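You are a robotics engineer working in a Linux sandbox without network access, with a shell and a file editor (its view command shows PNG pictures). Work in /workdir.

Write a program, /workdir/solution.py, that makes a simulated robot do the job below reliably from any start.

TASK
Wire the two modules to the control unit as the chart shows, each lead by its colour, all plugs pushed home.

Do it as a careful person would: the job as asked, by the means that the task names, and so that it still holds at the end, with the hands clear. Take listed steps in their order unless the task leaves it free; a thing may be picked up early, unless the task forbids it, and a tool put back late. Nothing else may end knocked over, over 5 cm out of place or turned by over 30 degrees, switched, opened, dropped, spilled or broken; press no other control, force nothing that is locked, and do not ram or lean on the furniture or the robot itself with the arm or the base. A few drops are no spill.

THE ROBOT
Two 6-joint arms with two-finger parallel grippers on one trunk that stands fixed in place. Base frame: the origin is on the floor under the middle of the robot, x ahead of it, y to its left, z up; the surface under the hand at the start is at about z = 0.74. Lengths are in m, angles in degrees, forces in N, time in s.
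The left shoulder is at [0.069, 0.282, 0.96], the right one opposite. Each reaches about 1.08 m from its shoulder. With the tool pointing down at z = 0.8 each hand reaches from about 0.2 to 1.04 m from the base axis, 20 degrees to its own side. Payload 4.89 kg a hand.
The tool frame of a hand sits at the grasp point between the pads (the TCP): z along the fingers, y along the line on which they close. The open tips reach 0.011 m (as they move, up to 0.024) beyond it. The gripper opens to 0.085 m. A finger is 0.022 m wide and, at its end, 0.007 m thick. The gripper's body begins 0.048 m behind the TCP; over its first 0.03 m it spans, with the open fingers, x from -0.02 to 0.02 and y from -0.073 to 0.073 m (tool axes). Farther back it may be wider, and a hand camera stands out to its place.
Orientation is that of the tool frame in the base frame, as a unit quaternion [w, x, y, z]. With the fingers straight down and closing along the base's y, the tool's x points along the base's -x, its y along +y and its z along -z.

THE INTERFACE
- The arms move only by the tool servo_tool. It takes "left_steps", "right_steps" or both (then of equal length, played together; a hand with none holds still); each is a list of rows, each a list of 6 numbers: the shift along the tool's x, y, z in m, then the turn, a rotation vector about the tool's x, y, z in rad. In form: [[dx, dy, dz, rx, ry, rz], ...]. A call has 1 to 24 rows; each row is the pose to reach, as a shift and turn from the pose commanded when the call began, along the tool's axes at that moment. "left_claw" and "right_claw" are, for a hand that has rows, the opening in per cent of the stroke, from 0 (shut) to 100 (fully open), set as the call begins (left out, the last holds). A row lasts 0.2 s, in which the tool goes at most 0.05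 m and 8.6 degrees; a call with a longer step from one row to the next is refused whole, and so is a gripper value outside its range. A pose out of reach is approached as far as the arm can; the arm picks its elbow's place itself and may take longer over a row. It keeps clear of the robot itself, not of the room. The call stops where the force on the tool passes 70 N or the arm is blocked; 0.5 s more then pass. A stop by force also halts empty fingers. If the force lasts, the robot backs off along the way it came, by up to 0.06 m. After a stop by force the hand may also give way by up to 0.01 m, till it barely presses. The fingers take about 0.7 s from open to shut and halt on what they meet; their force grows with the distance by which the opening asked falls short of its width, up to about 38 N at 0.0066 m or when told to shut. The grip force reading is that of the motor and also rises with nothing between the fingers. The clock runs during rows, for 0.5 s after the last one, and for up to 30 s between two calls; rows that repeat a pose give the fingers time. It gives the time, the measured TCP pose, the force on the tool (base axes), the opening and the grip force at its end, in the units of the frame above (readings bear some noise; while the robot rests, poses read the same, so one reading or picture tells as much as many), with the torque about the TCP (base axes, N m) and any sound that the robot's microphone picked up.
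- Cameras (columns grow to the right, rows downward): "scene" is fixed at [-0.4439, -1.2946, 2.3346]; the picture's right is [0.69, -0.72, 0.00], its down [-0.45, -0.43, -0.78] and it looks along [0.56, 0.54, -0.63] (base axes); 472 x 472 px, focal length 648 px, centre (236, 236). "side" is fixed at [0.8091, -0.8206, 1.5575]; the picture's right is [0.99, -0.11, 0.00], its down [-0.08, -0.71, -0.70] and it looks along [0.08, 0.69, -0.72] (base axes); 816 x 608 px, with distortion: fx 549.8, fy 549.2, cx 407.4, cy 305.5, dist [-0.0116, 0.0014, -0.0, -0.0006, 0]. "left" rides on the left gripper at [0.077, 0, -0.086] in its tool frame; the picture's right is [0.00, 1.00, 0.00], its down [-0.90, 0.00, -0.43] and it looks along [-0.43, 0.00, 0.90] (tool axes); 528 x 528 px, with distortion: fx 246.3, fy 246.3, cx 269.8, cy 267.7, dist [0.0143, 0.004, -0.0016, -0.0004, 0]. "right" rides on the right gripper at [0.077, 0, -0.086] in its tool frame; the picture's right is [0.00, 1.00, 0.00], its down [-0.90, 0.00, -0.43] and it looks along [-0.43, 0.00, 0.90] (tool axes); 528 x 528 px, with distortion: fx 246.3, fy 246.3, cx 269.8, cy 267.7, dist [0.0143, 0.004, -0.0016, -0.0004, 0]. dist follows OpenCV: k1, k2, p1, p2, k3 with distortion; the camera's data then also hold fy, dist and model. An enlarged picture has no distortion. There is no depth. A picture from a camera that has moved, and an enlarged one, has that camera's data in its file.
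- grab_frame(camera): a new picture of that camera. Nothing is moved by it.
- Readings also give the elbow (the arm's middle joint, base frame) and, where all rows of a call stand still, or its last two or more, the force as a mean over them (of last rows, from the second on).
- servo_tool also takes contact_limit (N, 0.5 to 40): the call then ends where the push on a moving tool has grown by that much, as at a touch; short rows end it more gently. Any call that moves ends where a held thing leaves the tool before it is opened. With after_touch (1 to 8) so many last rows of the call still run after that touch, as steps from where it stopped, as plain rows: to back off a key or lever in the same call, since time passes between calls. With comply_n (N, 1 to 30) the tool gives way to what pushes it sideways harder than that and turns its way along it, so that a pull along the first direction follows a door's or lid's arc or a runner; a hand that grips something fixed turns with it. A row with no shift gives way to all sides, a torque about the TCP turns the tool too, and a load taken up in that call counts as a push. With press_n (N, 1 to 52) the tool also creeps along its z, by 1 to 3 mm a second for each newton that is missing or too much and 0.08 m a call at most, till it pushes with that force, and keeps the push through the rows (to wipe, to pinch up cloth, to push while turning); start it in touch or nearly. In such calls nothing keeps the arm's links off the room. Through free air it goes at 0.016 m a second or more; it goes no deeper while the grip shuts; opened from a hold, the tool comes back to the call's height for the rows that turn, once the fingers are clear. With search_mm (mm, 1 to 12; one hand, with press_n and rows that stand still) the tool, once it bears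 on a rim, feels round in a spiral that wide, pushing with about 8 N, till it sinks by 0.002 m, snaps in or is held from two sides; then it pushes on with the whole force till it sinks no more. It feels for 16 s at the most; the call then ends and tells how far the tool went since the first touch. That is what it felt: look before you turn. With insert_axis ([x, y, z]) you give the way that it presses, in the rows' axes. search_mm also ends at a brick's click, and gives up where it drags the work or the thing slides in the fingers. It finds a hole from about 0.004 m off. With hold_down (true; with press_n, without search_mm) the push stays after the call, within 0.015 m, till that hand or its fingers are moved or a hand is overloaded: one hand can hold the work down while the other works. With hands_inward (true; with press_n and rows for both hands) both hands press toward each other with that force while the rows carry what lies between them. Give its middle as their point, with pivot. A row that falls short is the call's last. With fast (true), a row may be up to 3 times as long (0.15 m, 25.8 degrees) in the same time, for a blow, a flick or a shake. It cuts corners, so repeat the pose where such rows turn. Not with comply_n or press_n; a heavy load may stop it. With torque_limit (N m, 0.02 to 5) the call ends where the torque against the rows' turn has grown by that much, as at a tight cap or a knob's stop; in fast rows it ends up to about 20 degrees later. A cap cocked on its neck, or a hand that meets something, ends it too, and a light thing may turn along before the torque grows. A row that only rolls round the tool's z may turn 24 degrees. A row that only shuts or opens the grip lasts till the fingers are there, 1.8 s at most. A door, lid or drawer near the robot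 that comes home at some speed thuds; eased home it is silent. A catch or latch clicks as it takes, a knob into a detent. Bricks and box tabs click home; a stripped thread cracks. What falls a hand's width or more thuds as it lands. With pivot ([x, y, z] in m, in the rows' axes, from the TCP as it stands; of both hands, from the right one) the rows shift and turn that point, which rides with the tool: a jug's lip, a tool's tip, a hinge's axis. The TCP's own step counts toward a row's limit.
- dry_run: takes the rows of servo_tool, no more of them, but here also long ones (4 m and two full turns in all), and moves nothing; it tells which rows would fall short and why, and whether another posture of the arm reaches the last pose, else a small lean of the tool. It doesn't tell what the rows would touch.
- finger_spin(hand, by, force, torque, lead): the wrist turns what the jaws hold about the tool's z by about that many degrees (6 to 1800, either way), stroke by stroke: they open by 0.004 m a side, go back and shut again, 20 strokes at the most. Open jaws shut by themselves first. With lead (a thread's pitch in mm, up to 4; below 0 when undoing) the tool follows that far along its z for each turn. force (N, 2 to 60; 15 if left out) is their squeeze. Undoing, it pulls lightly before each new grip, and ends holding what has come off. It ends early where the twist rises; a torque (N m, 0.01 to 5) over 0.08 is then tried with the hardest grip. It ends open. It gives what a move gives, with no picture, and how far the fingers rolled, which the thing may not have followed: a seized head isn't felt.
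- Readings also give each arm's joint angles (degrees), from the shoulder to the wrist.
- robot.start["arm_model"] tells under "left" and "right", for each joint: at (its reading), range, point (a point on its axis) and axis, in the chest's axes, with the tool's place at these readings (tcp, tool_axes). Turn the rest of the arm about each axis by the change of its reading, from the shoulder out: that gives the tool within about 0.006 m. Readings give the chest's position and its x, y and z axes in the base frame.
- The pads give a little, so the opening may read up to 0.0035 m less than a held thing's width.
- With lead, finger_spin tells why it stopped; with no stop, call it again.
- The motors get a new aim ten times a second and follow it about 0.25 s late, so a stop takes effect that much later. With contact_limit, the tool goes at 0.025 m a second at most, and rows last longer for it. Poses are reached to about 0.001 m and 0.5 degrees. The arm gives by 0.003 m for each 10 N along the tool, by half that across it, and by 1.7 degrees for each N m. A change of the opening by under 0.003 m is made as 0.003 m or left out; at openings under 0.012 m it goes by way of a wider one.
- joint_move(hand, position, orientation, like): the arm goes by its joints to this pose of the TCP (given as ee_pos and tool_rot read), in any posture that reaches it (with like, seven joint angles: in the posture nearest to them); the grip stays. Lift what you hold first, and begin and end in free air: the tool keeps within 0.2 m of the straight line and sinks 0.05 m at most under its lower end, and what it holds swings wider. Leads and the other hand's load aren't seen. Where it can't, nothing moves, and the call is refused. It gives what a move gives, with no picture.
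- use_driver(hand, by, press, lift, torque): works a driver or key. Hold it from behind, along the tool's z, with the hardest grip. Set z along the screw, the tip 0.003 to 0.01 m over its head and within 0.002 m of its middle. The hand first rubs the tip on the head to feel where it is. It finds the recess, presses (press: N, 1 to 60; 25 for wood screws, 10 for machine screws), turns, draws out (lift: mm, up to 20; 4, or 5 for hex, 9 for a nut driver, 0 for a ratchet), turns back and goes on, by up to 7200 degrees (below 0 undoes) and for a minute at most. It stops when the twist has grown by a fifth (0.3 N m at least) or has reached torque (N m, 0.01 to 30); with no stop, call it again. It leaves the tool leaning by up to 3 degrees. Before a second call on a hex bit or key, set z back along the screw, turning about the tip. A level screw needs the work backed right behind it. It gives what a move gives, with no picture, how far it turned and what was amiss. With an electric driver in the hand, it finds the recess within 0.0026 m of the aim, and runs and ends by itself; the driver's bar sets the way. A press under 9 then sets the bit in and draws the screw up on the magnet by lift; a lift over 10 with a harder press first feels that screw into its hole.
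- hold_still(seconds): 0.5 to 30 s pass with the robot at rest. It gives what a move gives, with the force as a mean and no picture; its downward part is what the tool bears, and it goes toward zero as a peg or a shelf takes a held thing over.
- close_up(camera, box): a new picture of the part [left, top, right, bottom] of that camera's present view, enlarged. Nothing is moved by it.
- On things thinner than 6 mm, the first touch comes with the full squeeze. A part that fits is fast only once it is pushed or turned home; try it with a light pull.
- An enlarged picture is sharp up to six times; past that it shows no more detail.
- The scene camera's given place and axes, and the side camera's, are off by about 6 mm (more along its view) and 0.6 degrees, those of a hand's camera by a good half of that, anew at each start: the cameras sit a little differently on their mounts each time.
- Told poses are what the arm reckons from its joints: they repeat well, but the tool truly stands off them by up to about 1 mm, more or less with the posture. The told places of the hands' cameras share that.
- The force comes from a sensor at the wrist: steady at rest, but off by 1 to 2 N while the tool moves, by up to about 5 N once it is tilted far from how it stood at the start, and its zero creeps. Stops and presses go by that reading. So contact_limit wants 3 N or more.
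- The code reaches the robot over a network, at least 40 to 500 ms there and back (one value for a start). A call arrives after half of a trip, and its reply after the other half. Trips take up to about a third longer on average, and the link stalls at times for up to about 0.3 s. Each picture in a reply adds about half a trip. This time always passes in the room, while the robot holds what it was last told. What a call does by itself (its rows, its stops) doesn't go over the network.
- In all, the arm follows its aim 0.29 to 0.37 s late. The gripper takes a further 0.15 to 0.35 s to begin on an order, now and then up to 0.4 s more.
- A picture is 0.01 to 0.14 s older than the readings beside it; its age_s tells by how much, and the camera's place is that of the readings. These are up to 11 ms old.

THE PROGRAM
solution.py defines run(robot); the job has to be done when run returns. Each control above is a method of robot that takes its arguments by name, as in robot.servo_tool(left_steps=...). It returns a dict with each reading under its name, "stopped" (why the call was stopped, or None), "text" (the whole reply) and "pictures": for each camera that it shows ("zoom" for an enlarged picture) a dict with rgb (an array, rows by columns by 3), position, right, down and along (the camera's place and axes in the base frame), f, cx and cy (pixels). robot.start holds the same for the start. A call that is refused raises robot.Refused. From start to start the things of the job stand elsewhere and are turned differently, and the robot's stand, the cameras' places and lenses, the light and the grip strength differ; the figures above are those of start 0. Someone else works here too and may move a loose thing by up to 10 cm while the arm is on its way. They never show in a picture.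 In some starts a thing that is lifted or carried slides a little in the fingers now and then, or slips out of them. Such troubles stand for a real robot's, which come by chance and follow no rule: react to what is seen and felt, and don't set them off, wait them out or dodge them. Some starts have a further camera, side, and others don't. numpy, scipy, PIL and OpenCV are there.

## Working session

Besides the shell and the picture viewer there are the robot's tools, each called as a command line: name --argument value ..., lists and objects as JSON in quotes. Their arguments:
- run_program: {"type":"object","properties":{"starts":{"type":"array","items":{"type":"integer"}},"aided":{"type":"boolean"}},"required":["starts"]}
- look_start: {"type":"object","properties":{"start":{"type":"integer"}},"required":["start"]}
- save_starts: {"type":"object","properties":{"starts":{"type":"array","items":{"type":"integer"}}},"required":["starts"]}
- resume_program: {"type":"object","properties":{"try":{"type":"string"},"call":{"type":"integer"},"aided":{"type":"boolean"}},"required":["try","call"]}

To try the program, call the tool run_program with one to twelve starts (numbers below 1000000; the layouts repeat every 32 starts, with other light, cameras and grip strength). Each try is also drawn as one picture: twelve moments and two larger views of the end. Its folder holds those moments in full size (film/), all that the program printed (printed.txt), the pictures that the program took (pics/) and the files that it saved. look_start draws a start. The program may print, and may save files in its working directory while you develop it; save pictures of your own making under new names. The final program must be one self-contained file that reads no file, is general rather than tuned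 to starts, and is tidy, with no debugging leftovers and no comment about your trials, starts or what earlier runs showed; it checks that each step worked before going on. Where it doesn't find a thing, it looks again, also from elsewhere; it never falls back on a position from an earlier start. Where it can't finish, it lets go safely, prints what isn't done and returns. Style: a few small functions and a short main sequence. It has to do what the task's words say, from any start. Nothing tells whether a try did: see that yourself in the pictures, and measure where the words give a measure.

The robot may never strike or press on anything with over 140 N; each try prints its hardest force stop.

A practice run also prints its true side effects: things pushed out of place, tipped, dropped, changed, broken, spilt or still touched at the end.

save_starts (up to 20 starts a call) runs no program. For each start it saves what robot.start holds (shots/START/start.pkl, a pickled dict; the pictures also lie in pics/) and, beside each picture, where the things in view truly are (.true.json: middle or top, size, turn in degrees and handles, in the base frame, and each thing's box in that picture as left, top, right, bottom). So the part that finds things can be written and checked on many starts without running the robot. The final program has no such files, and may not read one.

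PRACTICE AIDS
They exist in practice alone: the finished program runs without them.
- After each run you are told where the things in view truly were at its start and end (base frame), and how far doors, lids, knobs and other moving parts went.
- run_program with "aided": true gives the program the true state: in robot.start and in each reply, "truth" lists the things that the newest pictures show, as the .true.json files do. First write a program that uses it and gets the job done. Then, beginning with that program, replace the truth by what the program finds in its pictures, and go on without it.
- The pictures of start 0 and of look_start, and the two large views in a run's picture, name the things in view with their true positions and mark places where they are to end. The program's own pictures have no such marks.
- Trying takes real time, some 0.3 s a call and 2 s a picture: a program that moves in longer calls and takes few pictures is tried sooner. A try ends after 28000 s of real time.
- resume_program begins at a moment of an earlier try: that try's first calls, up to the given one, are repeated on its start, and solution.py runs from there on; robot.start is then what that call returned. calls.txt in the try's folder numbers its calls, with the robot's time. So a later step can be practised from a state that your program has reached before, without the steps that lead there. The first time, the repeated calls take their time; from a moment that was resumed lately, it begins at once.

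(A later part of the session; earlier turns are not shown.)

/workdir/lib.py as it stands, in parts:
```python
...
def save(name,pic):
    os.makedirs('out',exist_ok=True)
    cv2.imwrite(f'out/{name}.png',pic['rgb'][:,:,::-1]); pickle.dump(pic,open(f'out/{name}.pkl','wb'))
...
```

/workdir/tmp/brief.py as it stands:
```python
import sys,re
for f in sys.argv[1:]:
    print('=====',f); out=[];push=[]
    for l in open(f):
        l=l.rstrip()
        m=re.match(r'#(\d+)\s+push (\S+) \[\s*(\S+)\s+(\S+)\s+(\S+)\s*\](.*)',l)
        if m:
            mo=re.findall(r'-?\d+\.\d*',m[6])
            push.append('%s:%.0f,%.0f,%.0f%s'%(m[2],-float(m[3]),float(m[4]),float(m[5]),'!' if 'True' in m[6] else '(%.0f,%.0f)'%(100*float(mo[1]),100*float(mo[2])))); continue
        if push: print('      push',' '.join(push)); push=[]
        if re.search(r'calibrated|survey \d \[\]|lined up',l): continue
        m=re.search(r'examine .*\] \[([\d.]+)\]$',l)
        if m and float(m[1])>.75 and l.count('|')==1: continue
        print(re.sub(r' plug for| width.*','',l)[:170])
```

run_program --starts '[35,67,72,76,75,65,68,74,79,69,73,70]' --aided true

```text
start 35: the program ran to its end; ended at 744 s after 398 calls; force stops 0; side effects: none; picture: runs/014_start35/film.png
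truly, at the start (base frame, m): red lead middle [1.036, 0.441, 0.744]; red plug middle [0.935, 0.439, 0.748], turned 111.0 degrees; red plug middle [0.96, 0.374, 0.748], turned 111.0 degrees; blue lead middle [0.805, 0.044, 0.743]; blue plug middle [0.82, 0.33, 0.748], turned -4.0 degrees; blue plug middle [0.78, -0.241, 0.748], turned 175.0 degrees; black lead middle [0.892, -0.452, 0.744]; black plug middle [0.805, -0.4, 0.748], turned 79.0 degrees; black plug middle [0.791, -0.469, 0.748], turned 79.0 degrees; blue lead middle [0.68, -0.077, 0.743]; blue plug middle [0.695, 0.209, 0.748], turned -3.0 degrees; blue plug middle [0.666, -0.363, 0.748], turned 177.0 degrees; orange lead middle [0.758, -0.109, 0.743]; orange plug middle [0.823, 0.167, 0.748], turned -18.0 degrees; orange plug middle [0.715, -0.39, 0.748], turned 168.0 degrees; second string module middle [0.923, -0.217, 0.786], turned -87.0 degrees
truly, at the end (base frame, m): red lead middle [0.751, 0.115, 0.767]; red plug middle [0.845, 0.043, 0.783], turned -90.0 degrees; red plug middle [0.834, 0.191, 0.783], turned -91.0 degrees; blue lead middle [0.709, 0.129, 0.758]; blue plug middle [0.838, 0.281, 0.783], turned -92.0 degrees; blue plug middle [0.848, -0.008, 0.783], turned -89.0 degrees; black lead middle [0.757, -0.17, 0.771]; black plug middle [0.811, -0.289, 0.783], turned -90.0 degrees; black plug middle [0.846, -0.058, 0.783], turned -87.0 degrees; blue lead middle [0.717, 0.033, 0.764]; blue plug middle [0.837, 0.236, 0.783], turned -91.0 degrees; blue plug middle [0.806, -0.155, 0.783], turned -88.0 degrees; orange lead middle [0.714, -0.047, 0.759]; orange plug middle [0.832, 0.146, 0.783], turned -91.0 degrees; orange plug middle [0.809, -0.246, 0.783], turned -87.0 degrees
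 #398 real time 20:46:57 2107 {servo_tool: 1896, grab_frame: 49, close_up: 116}

start 67: the program ran to its end; ended at 853 s after 392 calls; force stops 0; side effects: none; picture: runs/014_start67/film.png
truly, at the start (base frame, m): red lead middle [1.036, 0.441, 0.744]; red plug middle [0.935, 0.439, 0.748], turned 111.0 degrees; red plug middle [0.96, 0.374, 0.748], turned 111.0 degrees; blue lead middle [0.805, 0.044, 0.743]; blue plug middle [0.82, 0.33, 0.748], turned -4.0 degrees; blue plug middle [0.78, -0.241, 0.748], turned 175.0 degrees; black lead middle [0.892, -0.452, 0.744]; black plug middle [0.805, -0.4, 0.748], turned 79.0 degrees; black plug middle [0.791, -0.469, 0.748], turned 79.0 degrees; blue lead middle [0.68, -0.077, 0.743]; blue plug middle [0.695, 0.209, 0.748], turned -3.0 degrees; blue plug middle [0.666, -0.363, 0.748], turned 177.0 degrees; orange lead middle [0.758, -0.109, 0.743]; orange plug middle [0.823, 0.167, 0.748], turned -18.0 degrees; orange plug middle [0.715, -0.39, 0.748], turned 168.0 degrees
truly, at the end (base frame, m): red lead middle [0.751, 0.114, 0.767]; red plug middle [0.846, 0.042, 0.783], turned -90.0 degrees; red plug middle [0.833, 0.19, 0.783], turned -90.0 degrees; blue lead middle [0.713, 0.04, 0.756]; blue plug middle [0.836, 0.235, 0.783], turned -91.0 degrees; blue plug middle [0.806, -0.155, 0.783], turned -88.0 degrees; black lead middle [0.757, -0.171, 0.772]; black plug middle [0.812, -0.29, 0.783], turned -90.0 degrees; black plug middle [0.847, -0.059, 0.783], turned -86.0 degrees; blue lead middle [0.709, 0.135, 0.759]; blue plug middle [0.837, 0.28, 0.783], turned -91.0 degrees; blue plug middle [0.848, -0.008, 0.783], turned -89.0 degrees; orange lead middle [0.714, -0.049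, 0.761]; orange plug middle [0.832, 0.145, 0.783], turned -91.0 degrees; orange plug middle [0.81, -0.246, 0.783], turned -87.0 degrees
 #392 real time 20:48:11 2232 {servo_tool: 1999, grab_frame: 55, close_up: 134}

start 72: the program ran to its end; ended at 1728 s after 900 calls; force stops 0; side effects: none; picture: runs/014_start72/film.png
truly, at the start (base frame, m): red lead middle [0.914, 0.331, 0.744]; red plug middle [0.812, 0.333, 0.748], turned 109.0 degrees; red plug middle [0.835, 0.267, 0.748], turned 109.0 degrees; blue lead middle [0.774, -0.074, 0.743]; blue plug middle [0.764, 0.212, 0.748], turned 2.0 degrees; blue plug middle [0.782, -0.36, 0.748], turned -178.0 degrees; black lead middle [0.897, -0.512, 0.744]; black plug middle [0.802, -0.474, 0.748], turned 88.0 degrees; black plug middle [0.8, -0.544, 0.748], turned 88.0 degrees; blue lead middle [0.662, -0.166, 0.743]; blue plug middle [0.691, 0.119, 0.748], turned -6.0 degrees; blue plug middle [0.633, -0.451, 0.748], turned 174.0 degrees; orange lead middle [0.717, -0.096, 0.743]; orange plug middle [0.727, 0.188, 0.748], turned -2.0 degrees; orange plug middle [0.708, -0.381, 0.748], turned 178.0 degrees
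truly, at the end (base frame, m): red lead middle [0.746, 0.025, 0.768]; red plug middle [0.836, -0.043, 0.783], turned -93.0 degrees; red plug middle [0.839, 0.09, 0.783], turned -88.0 degrees; blue lead middle [0.702, 0.032, 0.761]; blue plug middle [0.84, 0.18, 0.783], turned -88.0 degrees; blue plug middle [0.836, -0.094, 0.783], turned -90.0 degrees; black lead middle [0.751, -0.252, 0.769]; black plug middle [0.822, -0.369, 0.783], turned -99.0 degrees; black plug middle [0.833, -0.145, 0.783], turned -89.0 degrees; blue lead middle [0.721, -0.057, 0.773]; blue plug middle [0.84, 0.135, 0.783], turned -87.0 degrees; blue plug middle [0.839, -0.236, 0.783], turned -96.0 degrees; orange lead middle [0.634, -0.002, 0.685]; orange plug middle [0.838, 0.045, 0.783], turned -87.0 degrees; orange plug middle [0.571, -0.024, 0.443], turned 130.0 degrees; control unit middle [0.95, -0.096, 0.786], turned -91.0 degrees
    stopped = self.play([untwist(here @ frame) for frame in path[first:first + 24]], opening, **options)
  File "solution.py", line 450, in play
    reply = self.robot.servo_tool(**options)
  File "solution.py", line 1505, in call
    raise SystemError("too many calls")
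SystemError: too many calls #901 real time 20:48:17 5343 {servo_tool: 5005, grab_frame: 188, close_up: 92}

start 76: the program ran to its end; ended at 1970 s after 900 calls; force stops 0; side effects: none; picture: runs/014_start76/film.png
truly, at the start (base frame, m): red lead middle [1.007, 0.431, 0.744]; red plug middle [0.934, 0.502, 0.748], turned 66.0 degrees; red plug middle [0.906, 0.438, 0.748], turned 66.0 degrees; blue lead middle [0.723, -0.043, 0.744]; blue plug middle [0.814, 0.225, 0.748], turned -27.0 degrees; blue plug middle [0.675, -0.323, 0.748], turned 171.0 degrees; black lead middle [0.865, -0.329, 0.744]; black plug middle [0.765, -0.347, 0.748], turned 121.0 degrees; black plug middle [0.801, -0.408, 0.748], turned 121.0 degrees; blue lead middle [0.681, 0.068, 0.743]; blue plug middle [0.676, 0.355, 0.748], turned 3.0 degrees; blue plug middle [0.669, -0.218, 0.748], turned 175.0 degrees; orange lead middle [0.771, 0.06, 0.743]; orange plug middle [0.753, 0.34, 0.748], turned -6.0 degrees; orange plug middle [0.801, -0.221, 0.748], turned -178.0 degrees
truly, at the end (base frame, m): red lead middle [0.762, 0.162, 0.767]; red plug middle [0.855, 0.1, 0.783], turned -91.0 degrees; red plug middle [0.85, 0.231, 0.782], turned -85.0 degrees; blue lead middle [0.743, 0.063, 0.77]; blue plug middle [0.85, 0.276, 0.783], turned -85.0 degrees; blue plug middle [0.824, -0.105, 0.783], turned -88.0 degrees; black lead middle [0.77, -0.117, 0.773]; black plug middle [0.827, -0.239, 0.783], turned -91.0 degrees; black plug middle [0.855, -0.001, 0.783], turned -87.0 degrees; blue lead middle [0.748, 0.18, 0.8]; blue plug middle [0.847, 0.321, 0.783], turned -87.0 degrees; blue plug middle [0.857, 0.05, 0.783], turned -91.0 degrees; orange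 lead middle [0.735, 0.174, 0.815]; orange plug middle [0.852, 0.187, 0.782], turned -88.0 degrees; orange plug middle [0.647, 0.262, 0.748], turned -158.0 degrees; second string module middle [0.94, -0.168, 0.786], turned -88.0 degrees
    stopped = self.play([untwist(here @ frame) for frame in path[first:first + 24]], opening, **options)
  File "solution.py", line 450, in play
    reply = self.robot.servo_tool(**options)
  File "solution.py", line 1505, in call
    raise SystemError("too many calls")
SystemError: too many calls #901 real time 20:47:29 6019 {servo_tool: 5592, grab_frame: 247, close_up: 118}

start 75: the program ran to its end; ended at 972 s after 560 calls; force stops 0; side effects: none; picture: runs/014_start75/film.png
truly, at the start (base frame, m): red lead middle [1.035, 0.38, 0.744]; red plug middle [0.946, 0.428, 0.748], turned 82.0 degrees; red plug middle [0.936, 0.359, 0.748], turned 82.0 degrees; blue lead middle [0.812, -0.017, 0.743]; blue plug middle [0.812, 0.27, 0.748], turned 0.0 degrees; blue plug middle [0.81, -0.303, 0.748], turned 180.0 degrees; black lead middle [1.007, -0.409, 0.744]; black plug middle [0.908, -0.383, 0.748], turned 96.0 degrees; black plug middle [0.915, -0.453, 0.748], turned 96.0 degrees; blue lead middle [0.67, 0.041, 0.743]; blue plug middle [0.681, 0.328, 0.748], turned -2.0 degrees; blue plug middle [0.659, -0.245, 0.748], turned 178.0 degrees; orange lead middle [0.76, 0.019, 0.743]; orange plug middle [0.76, 0.304, 0.748], turned 0.0 degrees; orange plug middle [0.762, -0.265, 0.748], turned -180.0 degrees; second string module middle [0.941, -0.222, 0.786], turned -93.0 degrees
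truly, at the end (base frame, m): red lead middle [0.762, 0.117, 0.765]; red plug middle [0.856, 0.05, 0.783], turned -91.0 degrees; red plug middle [0.846, 0.192, 0.783], turned -85.0 degrees; blue lead middle [0.813, -0.017, 0.743]; blue plug middle [0.812, 0.27, 0.748], turned 0.0 degrees; blue plug middle [0.81, -0.303, 0.748], turned 180.0 degrees; black lead middle [0.764, -0.155, 0.769]; black plug middle [0.821, -0.28, 0.782], turned -103.0 degrees; black plug middle [0.855, -0.051, 0.783], turned -89.0 degrees; blue lead middle [0.724, 0.044, 0.758]; blue plug middle [0.844, 0.237, 0.782], turned -85.0 degrees; blue plug middle [0.831, -0.148, 0.783], turned -93.0 degrees; orange lead middle [0.726, -0.044, 0.757]; orange plug middle [0.849, 0.147, 0.782], turned -85.0 degrees; orange plug middle [0.825, -0.239, 0.783], turned -93.0 degrees
the black plug for B - isn't in its socket
no hand can get at the black plug for B -
no hand can get at the black plug for B -
Not done: the black plug for B - isn't home.
Not done: the blue plug for A IN isn't home.
Not done: the blue plug for unit LINK isn't home. #560 real time 20:47:38 2362 {servo_tool: 2084, grab_frame: 81, close_up: 140}

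start 65: the program ran to its end; ended at 789 s after 366 calls; force stops 0; side effects: none; picture: runs/014_start65/film.png
truly, at the start (base frame, m): red lead middle [0.925, 0.476, 0.744]; red plug middle [0.826, 0.5, 0.748], turned 97.0 degrees; red plug middle [0.834, 0.43, 0.748], turned 97.0 degrees; blue lead middle [0.784, 0.145, 0.743]; blue plug middle [0.77, 0.431, 0.748], turned 3.0 degrees; blue plug middle [0.795, -0.142, 0.748], turned -177.0 degrees; black lead middle [0.948, -0.358, 0.744]; black plug middle [0.846, -0.368, 0.748], turned 116.0 degrees; black plug middle [0.877, -0.431, 0.748], turned 116.0 degrees; blue lead middle [0.698, 0.163, 0.744]; blue plug middle [0.712, 0.449, 0.748], turned -3.0 degrees; blue plug middle [0.697, -0.123, 0.748], turned -177.0 degrees; orange lead middle [0.697, -0.003, 0.743]; orange plug middle [0.744, 0.278, 0.748], turned -9.0 degrees; orange plug middle [0.653, -0.284, 0.748], turned 171.0 degrees; first string module middle [0.95, 0.255, 0.786], turned -92.0 degrees
truly, at the end (base frame, m): red lead middle [0.755, 0.165, 0.767]; red plug middle [0.855, 0.1, 0.783], turned -91.0 degrees; red plug middle [0.834, 0.236, 0.783], turned -91.0 degrees; blue lead middle [0.723, 0.092, 0.757]; blue plug middle [0.837, 0.281, 0.783], turned -92.0 degrees; blue plug middle [0.839, -0.094, 0.783], turned -90.0 degrees; black lead middle [0.772, -0.113, 0.771]; black plug middle [0.837, -0.229, 0.783], turned -91.0 degrees; black plug middle [0.855, -0.001, 0.783], turned -89.0 degrees; blue lead middle [0.712, 0.187, 0.759]; blue plug middle [0.838, 0.326, 0.783], turned -92.0 degrees; blue plug middle [0.856, 0.05, 0.783], turned -90.0 degrees; orange lead middle [0.722, 0.004, 0.76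]; orange plug middle [0.833, 0.191, 0.783], turned -92.0 degrees; orange plug middle [0.837, -0.185, 0.783], turned -90.0 degrees
 #366 real time 20:48:22 2068 {servo_tool: 1844, grab_frame: 46, close_up: 138}

start 68: the program ran to its end; ended at 716 s after 381 calls; force stops 0; side effects: none; picture: runs/014_start68/film.png
truly, at the start (base frame, m): red lead middle [0.992, 0.337, 0.744]; red plug middle [0.905, 0.389, 0.748], turned 79.0 degrees; red plug middle [0.891, 0.321, 0.748], turned 79.0 degrees; blue lead middle [0.788, 0.056, 0.743]; blue plug middle [0.744, 0.339, 0.748], turned 9.0 degrees; blue plug middle [0.83, -0.228, 0.748], turned -171.0 degrees; black lead middle [0.948, -0.459, 0.744]; black plug middle [0.846, -0.459, 0.748], turned 110.0 degrees; black plug middle [0.87, -0.524, 0.748], turned 110.0 degrees; blue lead middle [0.666, 0.039, 0.743]; blue plug middle [0.648, 0.325, 0.748], turned 4.0 degrees; blue plug middle [0.684, -0.247, 0.748], turned -176.0 degrees; orange lead middle [0.724, -0.16, 0.743]; orange plug middle [0.742, 0.124, 0.748], turned -3.0 degrees; orange plug middle [0.709, -0.444, 0.748], turned 177.0 degrees
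truly, at the end (base frame, m): red lead middle [0.738, 0.057, 0.768]; red plug middle [0.849, -0.003, 0.783], turned -92.0 degrees; red plug middle [0.804, 0.138, 0.783], turned -89.0 degrees; blue lead middle [0.719, -0.02, 0.757]; blue plug middle [0.805, 0.183, 0.783], turned -89.0 degrees; blue plug middle [0.856, -0.2, 0.783], turned -91.0 degrees; black lead middle [0.778, -0.22, 0.77]; black plug middle [0.855, -0.335, 0.783], turned -91.0 degrees; black plug middle [0.846, -0.104, 0.783], turned -90.0 degrees; blue lead middle [0.692, 0.08, 0.76]; blue plug middle [0.805, 0.228, 0.783], turned -89.0 degrees; blue plug middle [0.849, -0.053, 0.783], turned -91.0 degrees; orange lead middle [0.719, -0.102, 0.759]; orange plug middle [0.805, 0.093, 0.783], turned -89.0 degrees; orange plug middle [0.855, -0.29, 0.783], turned -90.0 degrees
 #381 real time 20:46:59 1961 {servo_tool: 1778, grab_frame: 39, close_up: 104}

start 74: the program ran to its end; ended at 1407 s after 784 calls; force stops 0; side effects: none; picture: runs/014_start74/film.png
truly, at the start (base frame, m): red lead middle [0.925, 0.386, 0.744]; red plug middle [0.828, 0.413, 0.748], turned 94.0 degrees; red plug middle [0.832, 0.344, 0.748], turned 94.0 degrees; blue lead middle [0.769, -0.01, 0.743]; blue plug middle [0.741, 0.275, 0.748], turned 5.0 degrees; blue plug middle [0.796, -0.295, 0.748], turned -175.0 degrees; black lead middle [0.859, -0.529, 0.744]; black plug middle [0.805, -0.443, 0.748], turned 53.0 degrees; black plug middle [0.762, -0.499, 0.748], turned 53.0 degrees; blue lead middle [0.694, -0.003, 0.743]; blue plug middle [0.683, 0.283, 0.748], turned 2.0 degrees; blue plug middle [0.706, -0.29, 0.748], turned -178.0 degrees; orange lead middle [0.723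, -0.129, 0.744]; orange plug middle [0.785, 0.148, 0.748], turned -19.0 degrees; orange plug middle [0.682, -0.411, 0.748], turned 172.0 degrees; first string module middle [0.955, 0.166, 0.786], turned -82.0 degrees
truly, at the end (base frame, m): red lead middle [0.743, 0.13, 0.755]; red plug middle [0.847, 0.128, 0.783], turned -82.0 degrees; red plug middle [0.815, 0.193, 0.748], turned -74.0 degrees; blue lead middle [0.733, 0.021, 0.751]; blue plug middle [0.837, 0.217, 0.783], turned -82.0 degrees; blue plug middle [0.799, -0.241, 0.748], turned -160.0 degrees; black lead middle [0.859, -0.529, 0.744]; black plug middle [0.804, -0.443, 0.748], turned 53.0 degrees; black plug middle [0.762, -0.499, 0.748], turned 53.0 degrees; blue lead middle [0.656, 0.062, 0.751]; blue plug middle [0.842, 0.172, 0.783], turned -80.0 degrees; blue plug middle [0.705, -0.15, 0.748], turned -136.0 degrees; orange lead middle [0.709, -0.101, 0.751]; orange plug middle [0.853, 0.084, 0.783], turned -82.0 degrees; orange plug middle [0.689, -0.375, 0.748], turned 178.0 degrees
Not done: the red plug for A + isn't home.
Not done: the black plug for unit - isn't home.
Not done: the black plug for B - isn't home.
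Not done: the orange plug for B + isn't home.
Not done: the blue plug for B IN isn't home.
Not done: the blue plug for unit LINK isn't home. #784 real time 20:46:52 2884 {servo_tool: 2460, grab_frame: 109, close_up: 150}

start 79: the program ran to its end; ended at 873 s after 473 calls; force stops 1, the hardest at 70 N; side effects: none; picture: runs/014_start79/film.png
truly, at the start (base frame, m): red lead middle [0.912, 0.481, 0.744]; red plug middle [0.812, 0.461, 0.748], turned 121.0 degrees; red plug middle [0.848, 0.401, 0.748], turned 121.0 degrees; blue lead middle [0.79, 0.077, 0.743]; blue plug middle [0.767, 0.362, 0.748], turned 4.0 degrees; blue plug middle [0.811, -0.209, 0.748], turned -176.0 degrees; black lead middle [1.022, -0.455, 0.744]; black plug middle [0.94, -0.394, 0.748], turned 73.0 degrees; black plug middle [0.92, -0.461, 0.748], turned 73.0 degrees; blue lead middle [0.67, 0.016, 0.743]; blue plug middle [0.665, 0.303, 0.748], turned 1.0 degrees; blue plug middle [0.675, -0.27, 0.748], turned -179.0 degrees; orange lead middle [0.762, -0.079, 0.743]; orange plug middle [0.763, 0.206, 0.748], turned 0.0 degrees; orange plug middle [0.764, -0.363, 0.748], turned -180.0 degrees
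truly, at the end (base frame, m): red lead middle [0.74, 0.117, 0.763]; red plug middle [0.833, 0.048, 0.782], turned -88.0 degrees; red plug middle [0.82, 0.196, 0.783], turned -89.0 degrees; blue lead middle [0.731, 0.038, 0.759]; blue plug middle [0.821, 0.241, 0.783], turned -90.0 degrees; blue plug middle [0.856, -0.151, 0.783], turned -91.0 degrees; black lead middle [0.775, -0.17, 0.767]; black plug middle [0.855, -0.285, 0.783], turned -90.0 degrees; black plug middle [0.836, -0.053, 0.783], turned -86.0 degrees; blue lead middle [0.695, 0.136, 0.759]; blue plug middle [0.821, 0.286, 0.783], turned -89.0 degrees; blue plug middle [0.836, -0.002, 0.783], turned -88.0 degrees; orange lead middle [0.73, -0.052, 0.759]; orange plug middle [0.82, 0.15, 0.783], turned -88.0 degrees; orange plug middle [0.855, -0.241, 0.783], turned -90.0 degrees
no hand can get at the red plug for A +
no hand can get at the red plug for A +
no hand can get at the red plug for A +
no hand can get at the red plug for A +
the orange plug for A - isn't seen in the fingers
the orange plug for A - isn't where it was #473 real time 20:48:24 2533 {servo_tool: 2304, grab_frame: 52, close_up: 119}

start 69: the program ran to its end; ended at 691 s after 361 calls; force stops 0; side effects: none; picture: runs/014_start69/film.png
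truly, at the start (base frame, m): red lead middle [0.963, 0.39, 0.744]; red plug middle [0.868, 0.425, 0.748], turned 90.0 degrees; red plug middle [0.868, 0.355, 0.748], turned 90.0 degrees; blue lead middle [0.764, 0.068, 0.743]; blue plug middle [0.748, 0.354, 0.748], turned 3.0 degrees; blue plug middle [0.778, -0.219, 0.748], turned -177.0 degrees; black lead middle [0.986, -0.423, 0.744]; black plug middle [0.887, -0.398, 0.748], turned 96.0 degrees; black plug middle [0.894, -0.468, 0.748], turned 96.0 degrees; blue lead middle [0.671, -0.051, 0.743]; blue plug middle [0.661, 0.236, 0.748], turned 2.0 degrees; blue plug middle [0.681, -0.337, 0.748], turned -178.0 degrees; orange lead middle [0.737, -0.063, 0.743]; orange plug middle [0.732, 0.222, 0.748], turned 4.0 degrees; orange plug middle [0.73, -0.347, 0.748], turned 177.0 degrees; first string module middle [0.933, 0.21, 0.786], turned -91.0 degrees
truly, at the end (base frame, m): red lead middle [0.747, 0.112, 0.768]; red plug middle [0.855, 0.05, 0.783], turned -91.0 degrees; red plug middle [0.817, 0.189, 0.783], turned -91.0 degrees; blue lead middle [0.714, 0.055, 0.758]; blue plug middle [0.82, 0.234, 0.783], turned -91.0 degrees; blue plug middle [0.837, -0.135, 0.783], turned -92.0 degrees; black lead middle [0.766, -0.156, 0.77]; black plug middle [0.831, -0.269, 0.783], turned -92.0 degrees; black plug middle [0.855, -0.051, 0.783], turned -88.0 degrees; blue lead middle [0.703, 0.135, 0.76]; blue plug middle [0.82, 0.279, 0.783], turned -91.0 degrees; blue plug middle [0.856, 0.0, 0.783], turned -90.0 degrees; orange lead middle [0.71, -0.043, 0.758]; orange plug middle [0.816, 0.145, 0.783], turned -91.0 degrees; orange plug middle [0.832, -0.225, 0.783], turned -92.0 degrees
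 #361 real time 20:47:01 1975 {servo_tool: 1795, grab_frame: 40, close_up: 106}

start 73: the program ran to its end; ended at 912 s after 480 calls; force stops 0; side effects: none; picture: runs/014_start73/film.png
truly, at the start (base frame, m): red lead middle [1.018, 0.529, 0.744]; red plug middle [0.917, 0.535, 0.748], turned 106.0 degrees; red plug middle [0.936, 0.468, 0.748], turned 106.0 degrees; blue lead middle [0.743, 0.049, 0.743]; blue plug middle [0.791, 0.332, 0.748], turned -10.0 degrees; blue plug middle [0.694, -0.233, 0.748], turned 170.0 degrees; black lead middle [0.875, -0.378, 0.744]; black plug middle [0.811, -0.299, 0.748], turned 59.0 degrees; black plug middle [0.775, -0.359, 0.748], turned 59.0 degrees; blue lead middle [0.751, 0.249, 0.743]; blue plug middle [0.821, 0.527, 0.748], turned -14.0 degrees; blue plug middle [0.682, -0.028, 0.748], turned 166.0 degrees; orange lead middle [0.758, -0.034, 0.743]; orange plug middle [0.808, 0.246, 0.748], turned -10.0 degrees; orange plug middle [0.71, -0.315, 0.748], turned 170.0 degrees
truly, at the end (base frame, m): red lead middle [0.748, 0.209, 0.765]; red plug middle [0.836, 0.131, 0.783], turned -82.0 degrees; red plug middle [0.83, 0.297, 0.783], turned -88.0 degrees; blue lead middle [0.721, 0.144, 0.759]; blue plug middle [0.833, 0.343, 0.783], turned -90.0 degrees; blue plug middle [0.836, -0.032, 0.783], turned -95.0 degrees; black lead middle [0.755, -0.075, 0.771]; black plug middle [0.82, -0.165, 0.782], turned -97.0 degrees; black plug middle [0.852, 0.031, 0.782], turned -78.0 degrees; blue lead middle [0.712, 0.226, 0.758]; blue plug middle [0.834, 0.388, 0.783], turned -91.0 degrees; blue plug middle [0.846, 0.082, 0.783], turned -81.0 degrees; orange lead middle [0.714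, 0.074, 0.757]; orange plug middle [0.83, 0.253, 0.783], turned -91.0 degrees; orange plug middle [0.826, -0.121, 0.783], turned -95.0 degrees
the right hand was caught on its way
the right hand was caught on its way
the right hand was caught on its way
the right hand was caught on its way
the right hand was caught on its way #480 real time 20:47:30 2848 {servo_tool: 2638, grab_frame: 47, close_up: 112}

start 70: the program ran to its end; ended at 896 s after 447 calls; force stops 0; side effects: none; picture: runs/014_start70/film.png
truly, at the start (base frame, m): red lead middle [0.959, 0.412, 0.744]; red plug middle [0.877, 0.472, 0.748], turned 73.0 degrees; red plug middle [0.857, 0.405, 0.748], turned 73.0 degrees; blue lead middle [0.761, 0.115, 0.743]; blue plug middle [0.717, 0.395, 0.748], turned 8.0 degrees; blue plug middle [0.817, -0.163, 0.748], turned -174.0 degrees; black lead middle [1.004, -0.466, 0.744]; black plug middle [0.943, -0.384, 0.748], turned 56.0 degrees; black plug middle [0.905, -0.442, 0.748], turned 56.0 degrees; blue lead middle [0.747, -0.011, 0.744]; blue plug middle [0.709, 0.273, 0.748], turned 8.0 degrees; blue plug middle [0.787, -0.295, 0.748], turned -172.0 degrees; orange lead middle [0.778, -0.107, 0.744]; orange plug middle [0.823, 0.173, 0.748], turned -14.0 degrees; orange plug middle [0.754, -0.391, 0.748], turned 173.0 degrees
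truly, at the end (base frame, m): red lead middle [0.757, 0.115, 0.763]; red plug middle [0.855, 0.051, 0.782], turned -92.0 degrees; red plug middle [0.836, 0.185, 0.783], turned -89.0 degrees; blue lead middle [0.728, 0.048, 0.758]; blue plug middle [0.839, 0.231, 0.783], turned -90.0 degrees; blue plug middle [0.856, -0.136, 0.783], turned -94.0 degrees; black lead middle [0.772, -0.158, 0.769]; black plug middle [0.845, -0.27, 0.783], turned -95.0 degrees; black plug middle [0.855, -0.051, 0.783], turned -88.0 degrees; blue lead middle [0.715, 0.127, 0.759]; blue plug middle [0.841, 0.276, 0.783], turned -91.0 degrees; blue plug middle [0.857, 0.0, 0.783], turned -90.0 degrees; orange lead middle [0.727, -0.042, 0.759]; orange plug middle [0.836, 0.141, 0.783], turned -91.0 degrees; orange plug middle [0.848, -0.226, 0.783], turned -94.0 degrees
the red plug for A + isn't in its socket
no hand can get at the red plug for A + #447 real time 20:47:42 2448 {servo_tool: 2203, grab_frame: 57, close_up: 137}
```

```bash
cd /workdir; python3 tmp/brief.py runs/014_start74/log.txt | cut -c1-170 | head -70; grep -m3 "calibrated\|search_box" runs/014_start74/log.txt | cut -c1-400
```

```text
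===== runs/014_start74/log.txt
#0 == find_boxes 0
#22 == clear_front 0
#27 pairing 0.059 0.044
#27 == move_out orange A - 0
#35   gripped left 0.0168 off [0.1 -0.3 0.2|-0 0 0] [-0.6 -0.6 -0.5] yaw 0 tilt 15 tips 6.8
#35   lay orange A - [715.4 187.7 748.0|92 0 0] cost 0.023
#44 == move_out blue B IN 0
#51    STOP right stopped in row 4 (right hand): the force on the tool changed [-0.8  0.1  0.4]
#53   gripped right 0.0 off [-1.5 -0.0 -5.2|0 0 -0] [-1.3  0.5  1.5] yaw 90 tilt 15 tips 15.5
the fingers didn't close squarely on the blue B IN
the blue B IN slipped out
#55 == move_out blue B IN 1
#63    STOP right stopped in row 4 (right hand): the force on the tool changed [-0.5  0.7  1. ]
#65   gripped right 0.0 off [-1.5 -0.0 -5.1|-0 -0 0] [-1.1 -1.2  2.3] yaw 90 tilt 15 tips 15.4
the fingers didn't close squarely on the blue B IN
the blue B IN slipped out
#67 == move_out blue B IN 0
#75    STOP right stopped in row 4 (right hand): the force on the tool changed [-0.2  0.1  0.8]
#77   gripped right 0.0 off [-1.8 -0.2 -4.8|-0 0 -0] [-0.3 -0.1  1.8] yaw 90 tilt 15 tips 15.2
the fingers didn't close squarely on the blue B IN
the blue B IN slipped out
#79 == move_out blue B IN 1
#87    STOP right stopped in row 4 (right hand): the force on the tool changed [-0.7  0.   0.5]
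#89   gripped right 0.0 off [-2.1 -0.3 -5.1|-0 0 0] [ 0.2 -0.7  2.4] yaw 90 tilt 15 tips 15.6
the fingers didn't close squarely on the blue B IN
the blue B IN slipped out
#91 == choose_outer_plug red unit + 0
#93 == connect red unit + 0
#95 make_ready red unit + [826.2 413.3 748.0|-176 0 0] turn 176
#101   gripped left 0.0172 off [-0.6 0.7 0.2|0 0 -0] [-0.4  0.2 -0.3] yaw 180 tilt 15 tips 1.5
#101   lay red unit + [762.1 365.1 748.0|-80 0 0] cost 0.0
#114   gripped left 0.0168 off [0.1 1.0 0.1|0 -0 0] [ 0.1 -1.  -0.1] yaw 0 tilt 15 tips 1.3
#117   box unit [0.7 -0.2 0.8|-0 0 0] 0.12
#118   search_box unit [867.3 82.0 740.3|8 0 0] 0.36
#121   hold [0.7 0.8 1.6|-0 -0 -0] 0.72 true <0.7 0.6 0.3 tilt 90>
      push 7.5:8,-3,5(22,-6) 6.3:16,-2,5(10,-6) 5.7:22,-2,5(6,-6) 1.6:18,-5,4!
#131   box unit [6.3 -2.6 -1.1|6 0 0] 0.13
#132   search_box unit [870.0 80.7 738.0|8 0 0] 0.22
box unit isn't where it was
#132 == connect red unit + 1
#134   box unit [5.4 -1.6 -1.2|5 0 0] 0.12
#135   search_box unit [869.3 80.7 738.3|8 0 0] 0.22
box unit isn't where it was
#135 == connect red unit + 2
#137   box unit [5.4 -1.6 -1.0|5 0 0] 0.13
#138   search_box unit [870.0 80.7 737.8|8 0 0] 0.23
box unit isn't where it was
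#138 == connect red unit + 3
#140   box unit [5.2 -1.7 -1.0|5 0 0] 0.12
#141   search_box unit [866.3 79.9 740.6|8 0 0] 0.27
box unit isn't where it was
#141 == connect red A + 0
#150   gripped left 0.0168 off [0.2 0.3 0.9|0 0 0] [-0.4 -0.1 -0.4] yaw 0 tilt 15 tips 4.1
#152   box A [-0.1 0.3 1.0|0 0 0] 0.61
#153    STOP left stopped in row 4 (left hand): the force on the tool changed  [ 0.  -0.5 -1.3]
#153    CAUGHT left [ 0.  -0.5 -1.3] 3 5
the left hand was caught on its way
#159 == connect red A + 1
#168   gripped left 0.0168 off [0.2 -0.3 0.6|-0 -0 -0] [ 0.1 -0.8  0.2] yaw 0 tilt 15 tips 0.8
#170   box A [0.2 -0.1 0.9|-0 0 0] 0.61
#171    STOP left stopped in row 4 (left hand): the force on the tool changed  [-0.1 -0.4 -0.5]
#171    CAUGHT left [-0.1 -0.4 -0.5] 3 5
the left hand was caught on its way
#177 == connect red A + 2
#186   gripped left 0.0168 off [-0.2 -0.2 -0.6|-0 0 0] [-0.2 -0.8 -0.8] yaw 0 tilt 15 tips 2.1
#188   box A [-0.2 -0.1 0.8|0 0 0] 0.61
#189    STOP left stopped in row 4 (left hand): the force on the tool changed  [-0.9 -0.3  0.9]
#189    CAUGHT left [-0.9 -0.3  0.9] 4 5
the left hand was caught on its way
#22 calibrated [1.   0.98 1.   0.22 0.05 0.   1.   1.  ] {unit: [837.5 -48.3 740.0|3 0 0], A: [856.1 152.2 740.0|8 0 0], B: [865.3 -262.0 740.0|-1 0 0]} [array([ 2.9, -4.1, -3.1,  2.7, -1.3,  0.6]), array([ 13.6,   3.7, -10.5,  -1.9,  -2.3,   1.2])]
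#118   search_box unit [867.3 82.0 740.3|8 0 0] 0.36
#132   search_box unit [870.0 80.7 738.0|8 0 0] 0.22
```

```bash
cd /workdir; cat > tmp/calls.py <<'E'
import sys,glob
from PIL import Image, ImageDraw
r=sys.argv[1]+'/calls/'; cols=int(sys.argv[2]); size=int(sys.argv[3])
al=[int(f[-7:-4]) for f in sorted(glob.glob(r+'*.jpg'))]
ns=[]
for a in sys.argv[4:]:
    if '-' in a: lo,hi=map(int,a.split('-')); ns+=[n for n in al if lo<=n<=hi]
    else: ns.append(min(al,key=lambda n:abs(n-int(a))))
W=Image.new('RGB',(size*cols,size*((len(ns)+cols-1)//cols)))
for k,n in enumerate(ns):
    im=Image.open(r+'%03d.jpg'%n).resize((size,size),Image.LANCZOS); d=ImageDraw.Draw(im); d.rectangle((0,0,30,14),fill=(0,0,0)); d.text((4,2),str(n),fill=(255,255,0))
    W.paste(im,(size*(k%cols),size*(k//cols)))
W.save('/workdir/tmp/m.png'); print(ns)
E
python3 tmp/calls.py runs/014_start74 5 330 0-22; grep -h calibrated runs/012_start*/log.txt runs/014_start*/log.txt runs/011_start10/log.txt | sed 's/{.*}//' | cut -c1-170
```

```text
[3, 5, 7, 9, 11, 14, 16, 18, 20, 22]
#22 calibrated [1.   1.   1.   1.   0.99 0.94 0.95 0.98]  [array([ 0.4, -0.6, -0.9,  2.3, -4.4,  6.1]), array([ 0.5,  3.9, -5.3, -3.6, -4.5, 11.5])]
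#23 calibrated [0.99 0.97 0.76 0.93 1.   0.99 1.   1.  ]  [array([-1.9, -1.8, -3.5,  4.7, -3. , -6. ]), array([-1.2,  1.8,  1.7,  5.5,  6.1, -1.3])]
#22 calibrated [1.   0.99 0.94 0.96 0.97 0.51 0.99 0.69]  [array([ 0.3, -1.6, -6.1, -4.7, -4.3,  5.4]), array([ 2.3,  1.8,  0.4, -1.5,  1.6, -3.2])]
#22 calibrated [1.   0.98 1.   1.   1.   1.   1.   1.  ]  [array([-3.8,  0.5,  1.5,  0.1,  2.4, -0.2]), array([-1.8, -0.1,  1.5, -1.6, -1.1, -4.3])]
#21 calibrated [1.   1.   1.   1.   1.   0.99 1.   1.  ]  [array([-1.2,  3.4, -0.4, -0.4, -1.1,  3.9]), array([ 2. , -0. , -5.8, -2.9, -8.2,  0.7])]
#22 calibrated [1.   0.99 1.   0.99 0.98 0.98 1.   0.74]  [array([-1.7,  0.8, -2.6,  7.5, -3.6, -0.2]), array([-1.1,  3.8,  2.1,  3.1,  3.2,  7.5])]
#22 calibrated [0.98 0.99 0.99 1.   0.95 0.94 0.93 0.37]  [array([ 5.3,  1.2, -0.1,  3.2, -5.4,  6.4]), array([ 1.3, -0.9, -3.6,  1.6, -3.6, -0.4])]
#23 calibrated [1.   0.93 0.7  0.97 1.   0.99 0.94 1.  ]  [array([ 1.7,  4.4, -5. ,  5.2,  5.1,  4.7]), array([-1.2,  1.9, -2.9,  1.3,  5.5,  6. ])]
#22 calibrated [1.   1.   0.99 1.   0.99 0.99 1.   0.46]  [array([-1. , -1.1, -1.8, 12.1,  4.2,  1.8]), array([ 0. , -2. , -4.5,  9.9, -5.3,  2.8])]
#22 calibrated [1.   0.97 1.   0.56 0.98 0.97 1.   0.98]  [array([  4.2,  -2.3, -12.5,  -0.8,  -1.9,  -3.2]), array([ 1.1,  3. ,  4.3, -0.2,  4.4, -8.5])]
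#22 calibrated [1.   0.99 1.   1.   1.   0.99 1.   1.  ]  [array([ 1.9,  1.6, -2.1,  2.8,  1.1, -5.4]), array([ 2.2, -0.7, -3.2,  1.2,  6.8, -9.2])]
#22 calibrated [0.99 0.97 1.   0.28 1.   0.98 1.   1.  ]  [array([  6.8,   0.1,  -3.2,  -5. , -10.6,   6.8]), array([-1. , -0.6, -5.2,  2.6, 12.8, -6. ])]
#22 calibrated [1.   0.98 1.   0.99 1.   0.98 1.   0.95]  [array([-0.2, -1.6, -6.1, -5.4, -1.9,  3.4]), array([ 1.7,  2.1,  0.6, -0.8,  3.4, -3.7])]
#22 calibrated [1.   0.98 1.   0.98 1.   0.98 0.92 0.93]  [array([ 5.8,  5.4, -1.9,  1.3,  0.1,  1.1]), array([ 0.9,  0.7, -2.9,  2.4, -1.2,  2.3])]
#22 calibrated [1.   1.   1.   0.92 0.95 0.96 1.   1.  ]  [array([ 0.6,  0.3, -2.7,  2.1,  4.5,  0.7]), array([ 0.4,  1.3, -6.1, -3.6, -2. ,  3.4])]
#22 calibrated [1.   0.67 0.93 0.55 1.   0.99 1.   0.98]  [array([ 2.9, -0.4, -4.4, -1.9, -4.7,  2.7]), array([-3.1,  0.9, -7.7,  0.8,  3.6, -4. ])]
#22 calibrated [1.   0.97 1.   1.   1.   0.99 1.   0.88]  [array([ 2. ,  0.4, -3.5,  1.7,  2.1,  4.1]), array([ 2.9, -4. , -3.5, -0.3, -3.4,  1.3])]
#22 calibrated [1.   0.99 1.   1.   0.98 0.98 0.97 0.72]  [array([-2.4,  2.9, -3.6,  1.2,  2.1, -0.5]), array([ 1.3,  1.8,  1. , -2.2, -9.3, -2.8])]
#23 calibrated [1.   1.   0.97 1.   1.   0.99 0.96 1.  ]  [array([-1.7,  3.2, -5. , -2.1,  1.8,  2.9]), array([ 1.6, -4.1, -6.5, -1.3, -6.6,  6.8])]
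#23 calibrated [1.   0.96 1.   0.23 1.   0.98 1.   1.  ]  [array([-0.2,  2.6, -4.1, -7.6, -4.7,  4.6]), array([-1.5,  0.7,  1.4,  3.7,  3.2, -5.5])]
#22 calibrated [1.   0.98 1.   0.22 0.05 0.   1.   1.  ]  [array([ 2.9, -4.1, -3.1,  2.7, -1.3,  0.6]), array([ 13.6,   3.7, -10.5,  -1.9,  -2.3,   1.2])]
#22 calibrated [1.   1.   1.   1.   1.   0.99 1.   1.  ]  [array([ 1.9,  0.2, -2.3, -2.4,  2.5,  2.8]), array([2.5, 1.4, 0. , 2.5, 2.9, 4.9])]
#22 calibrated [1.   0.4  1.   0.5  0.99 0.99 1.   1.  ]  [array([ 2.6,  1.5, -7.3, -0.9, -8.8,  4.7]), array([-2. ,  1.8, -3. , -4.1, -5.5,  0.9])]
#22 calibrated [1.   0.98 1.   1.   1.   0.98 1.   0.49]  [array([-1.9,  0.4, -4.7, -4.2,  7.5, -6.5]), array([ 0.6,  1. , -2.1,  4. , -2.3,  3.4])]
#22 calibrated [0.99 1.   1.   0.91 1.   1.   0.53 0.99]  [array([-3.2,  0.8, -1.6,  0.6, -3.5,  7.5]), array([-3.3, -1.5, -1.9,  4.1,  5. ,  2.9])]
```

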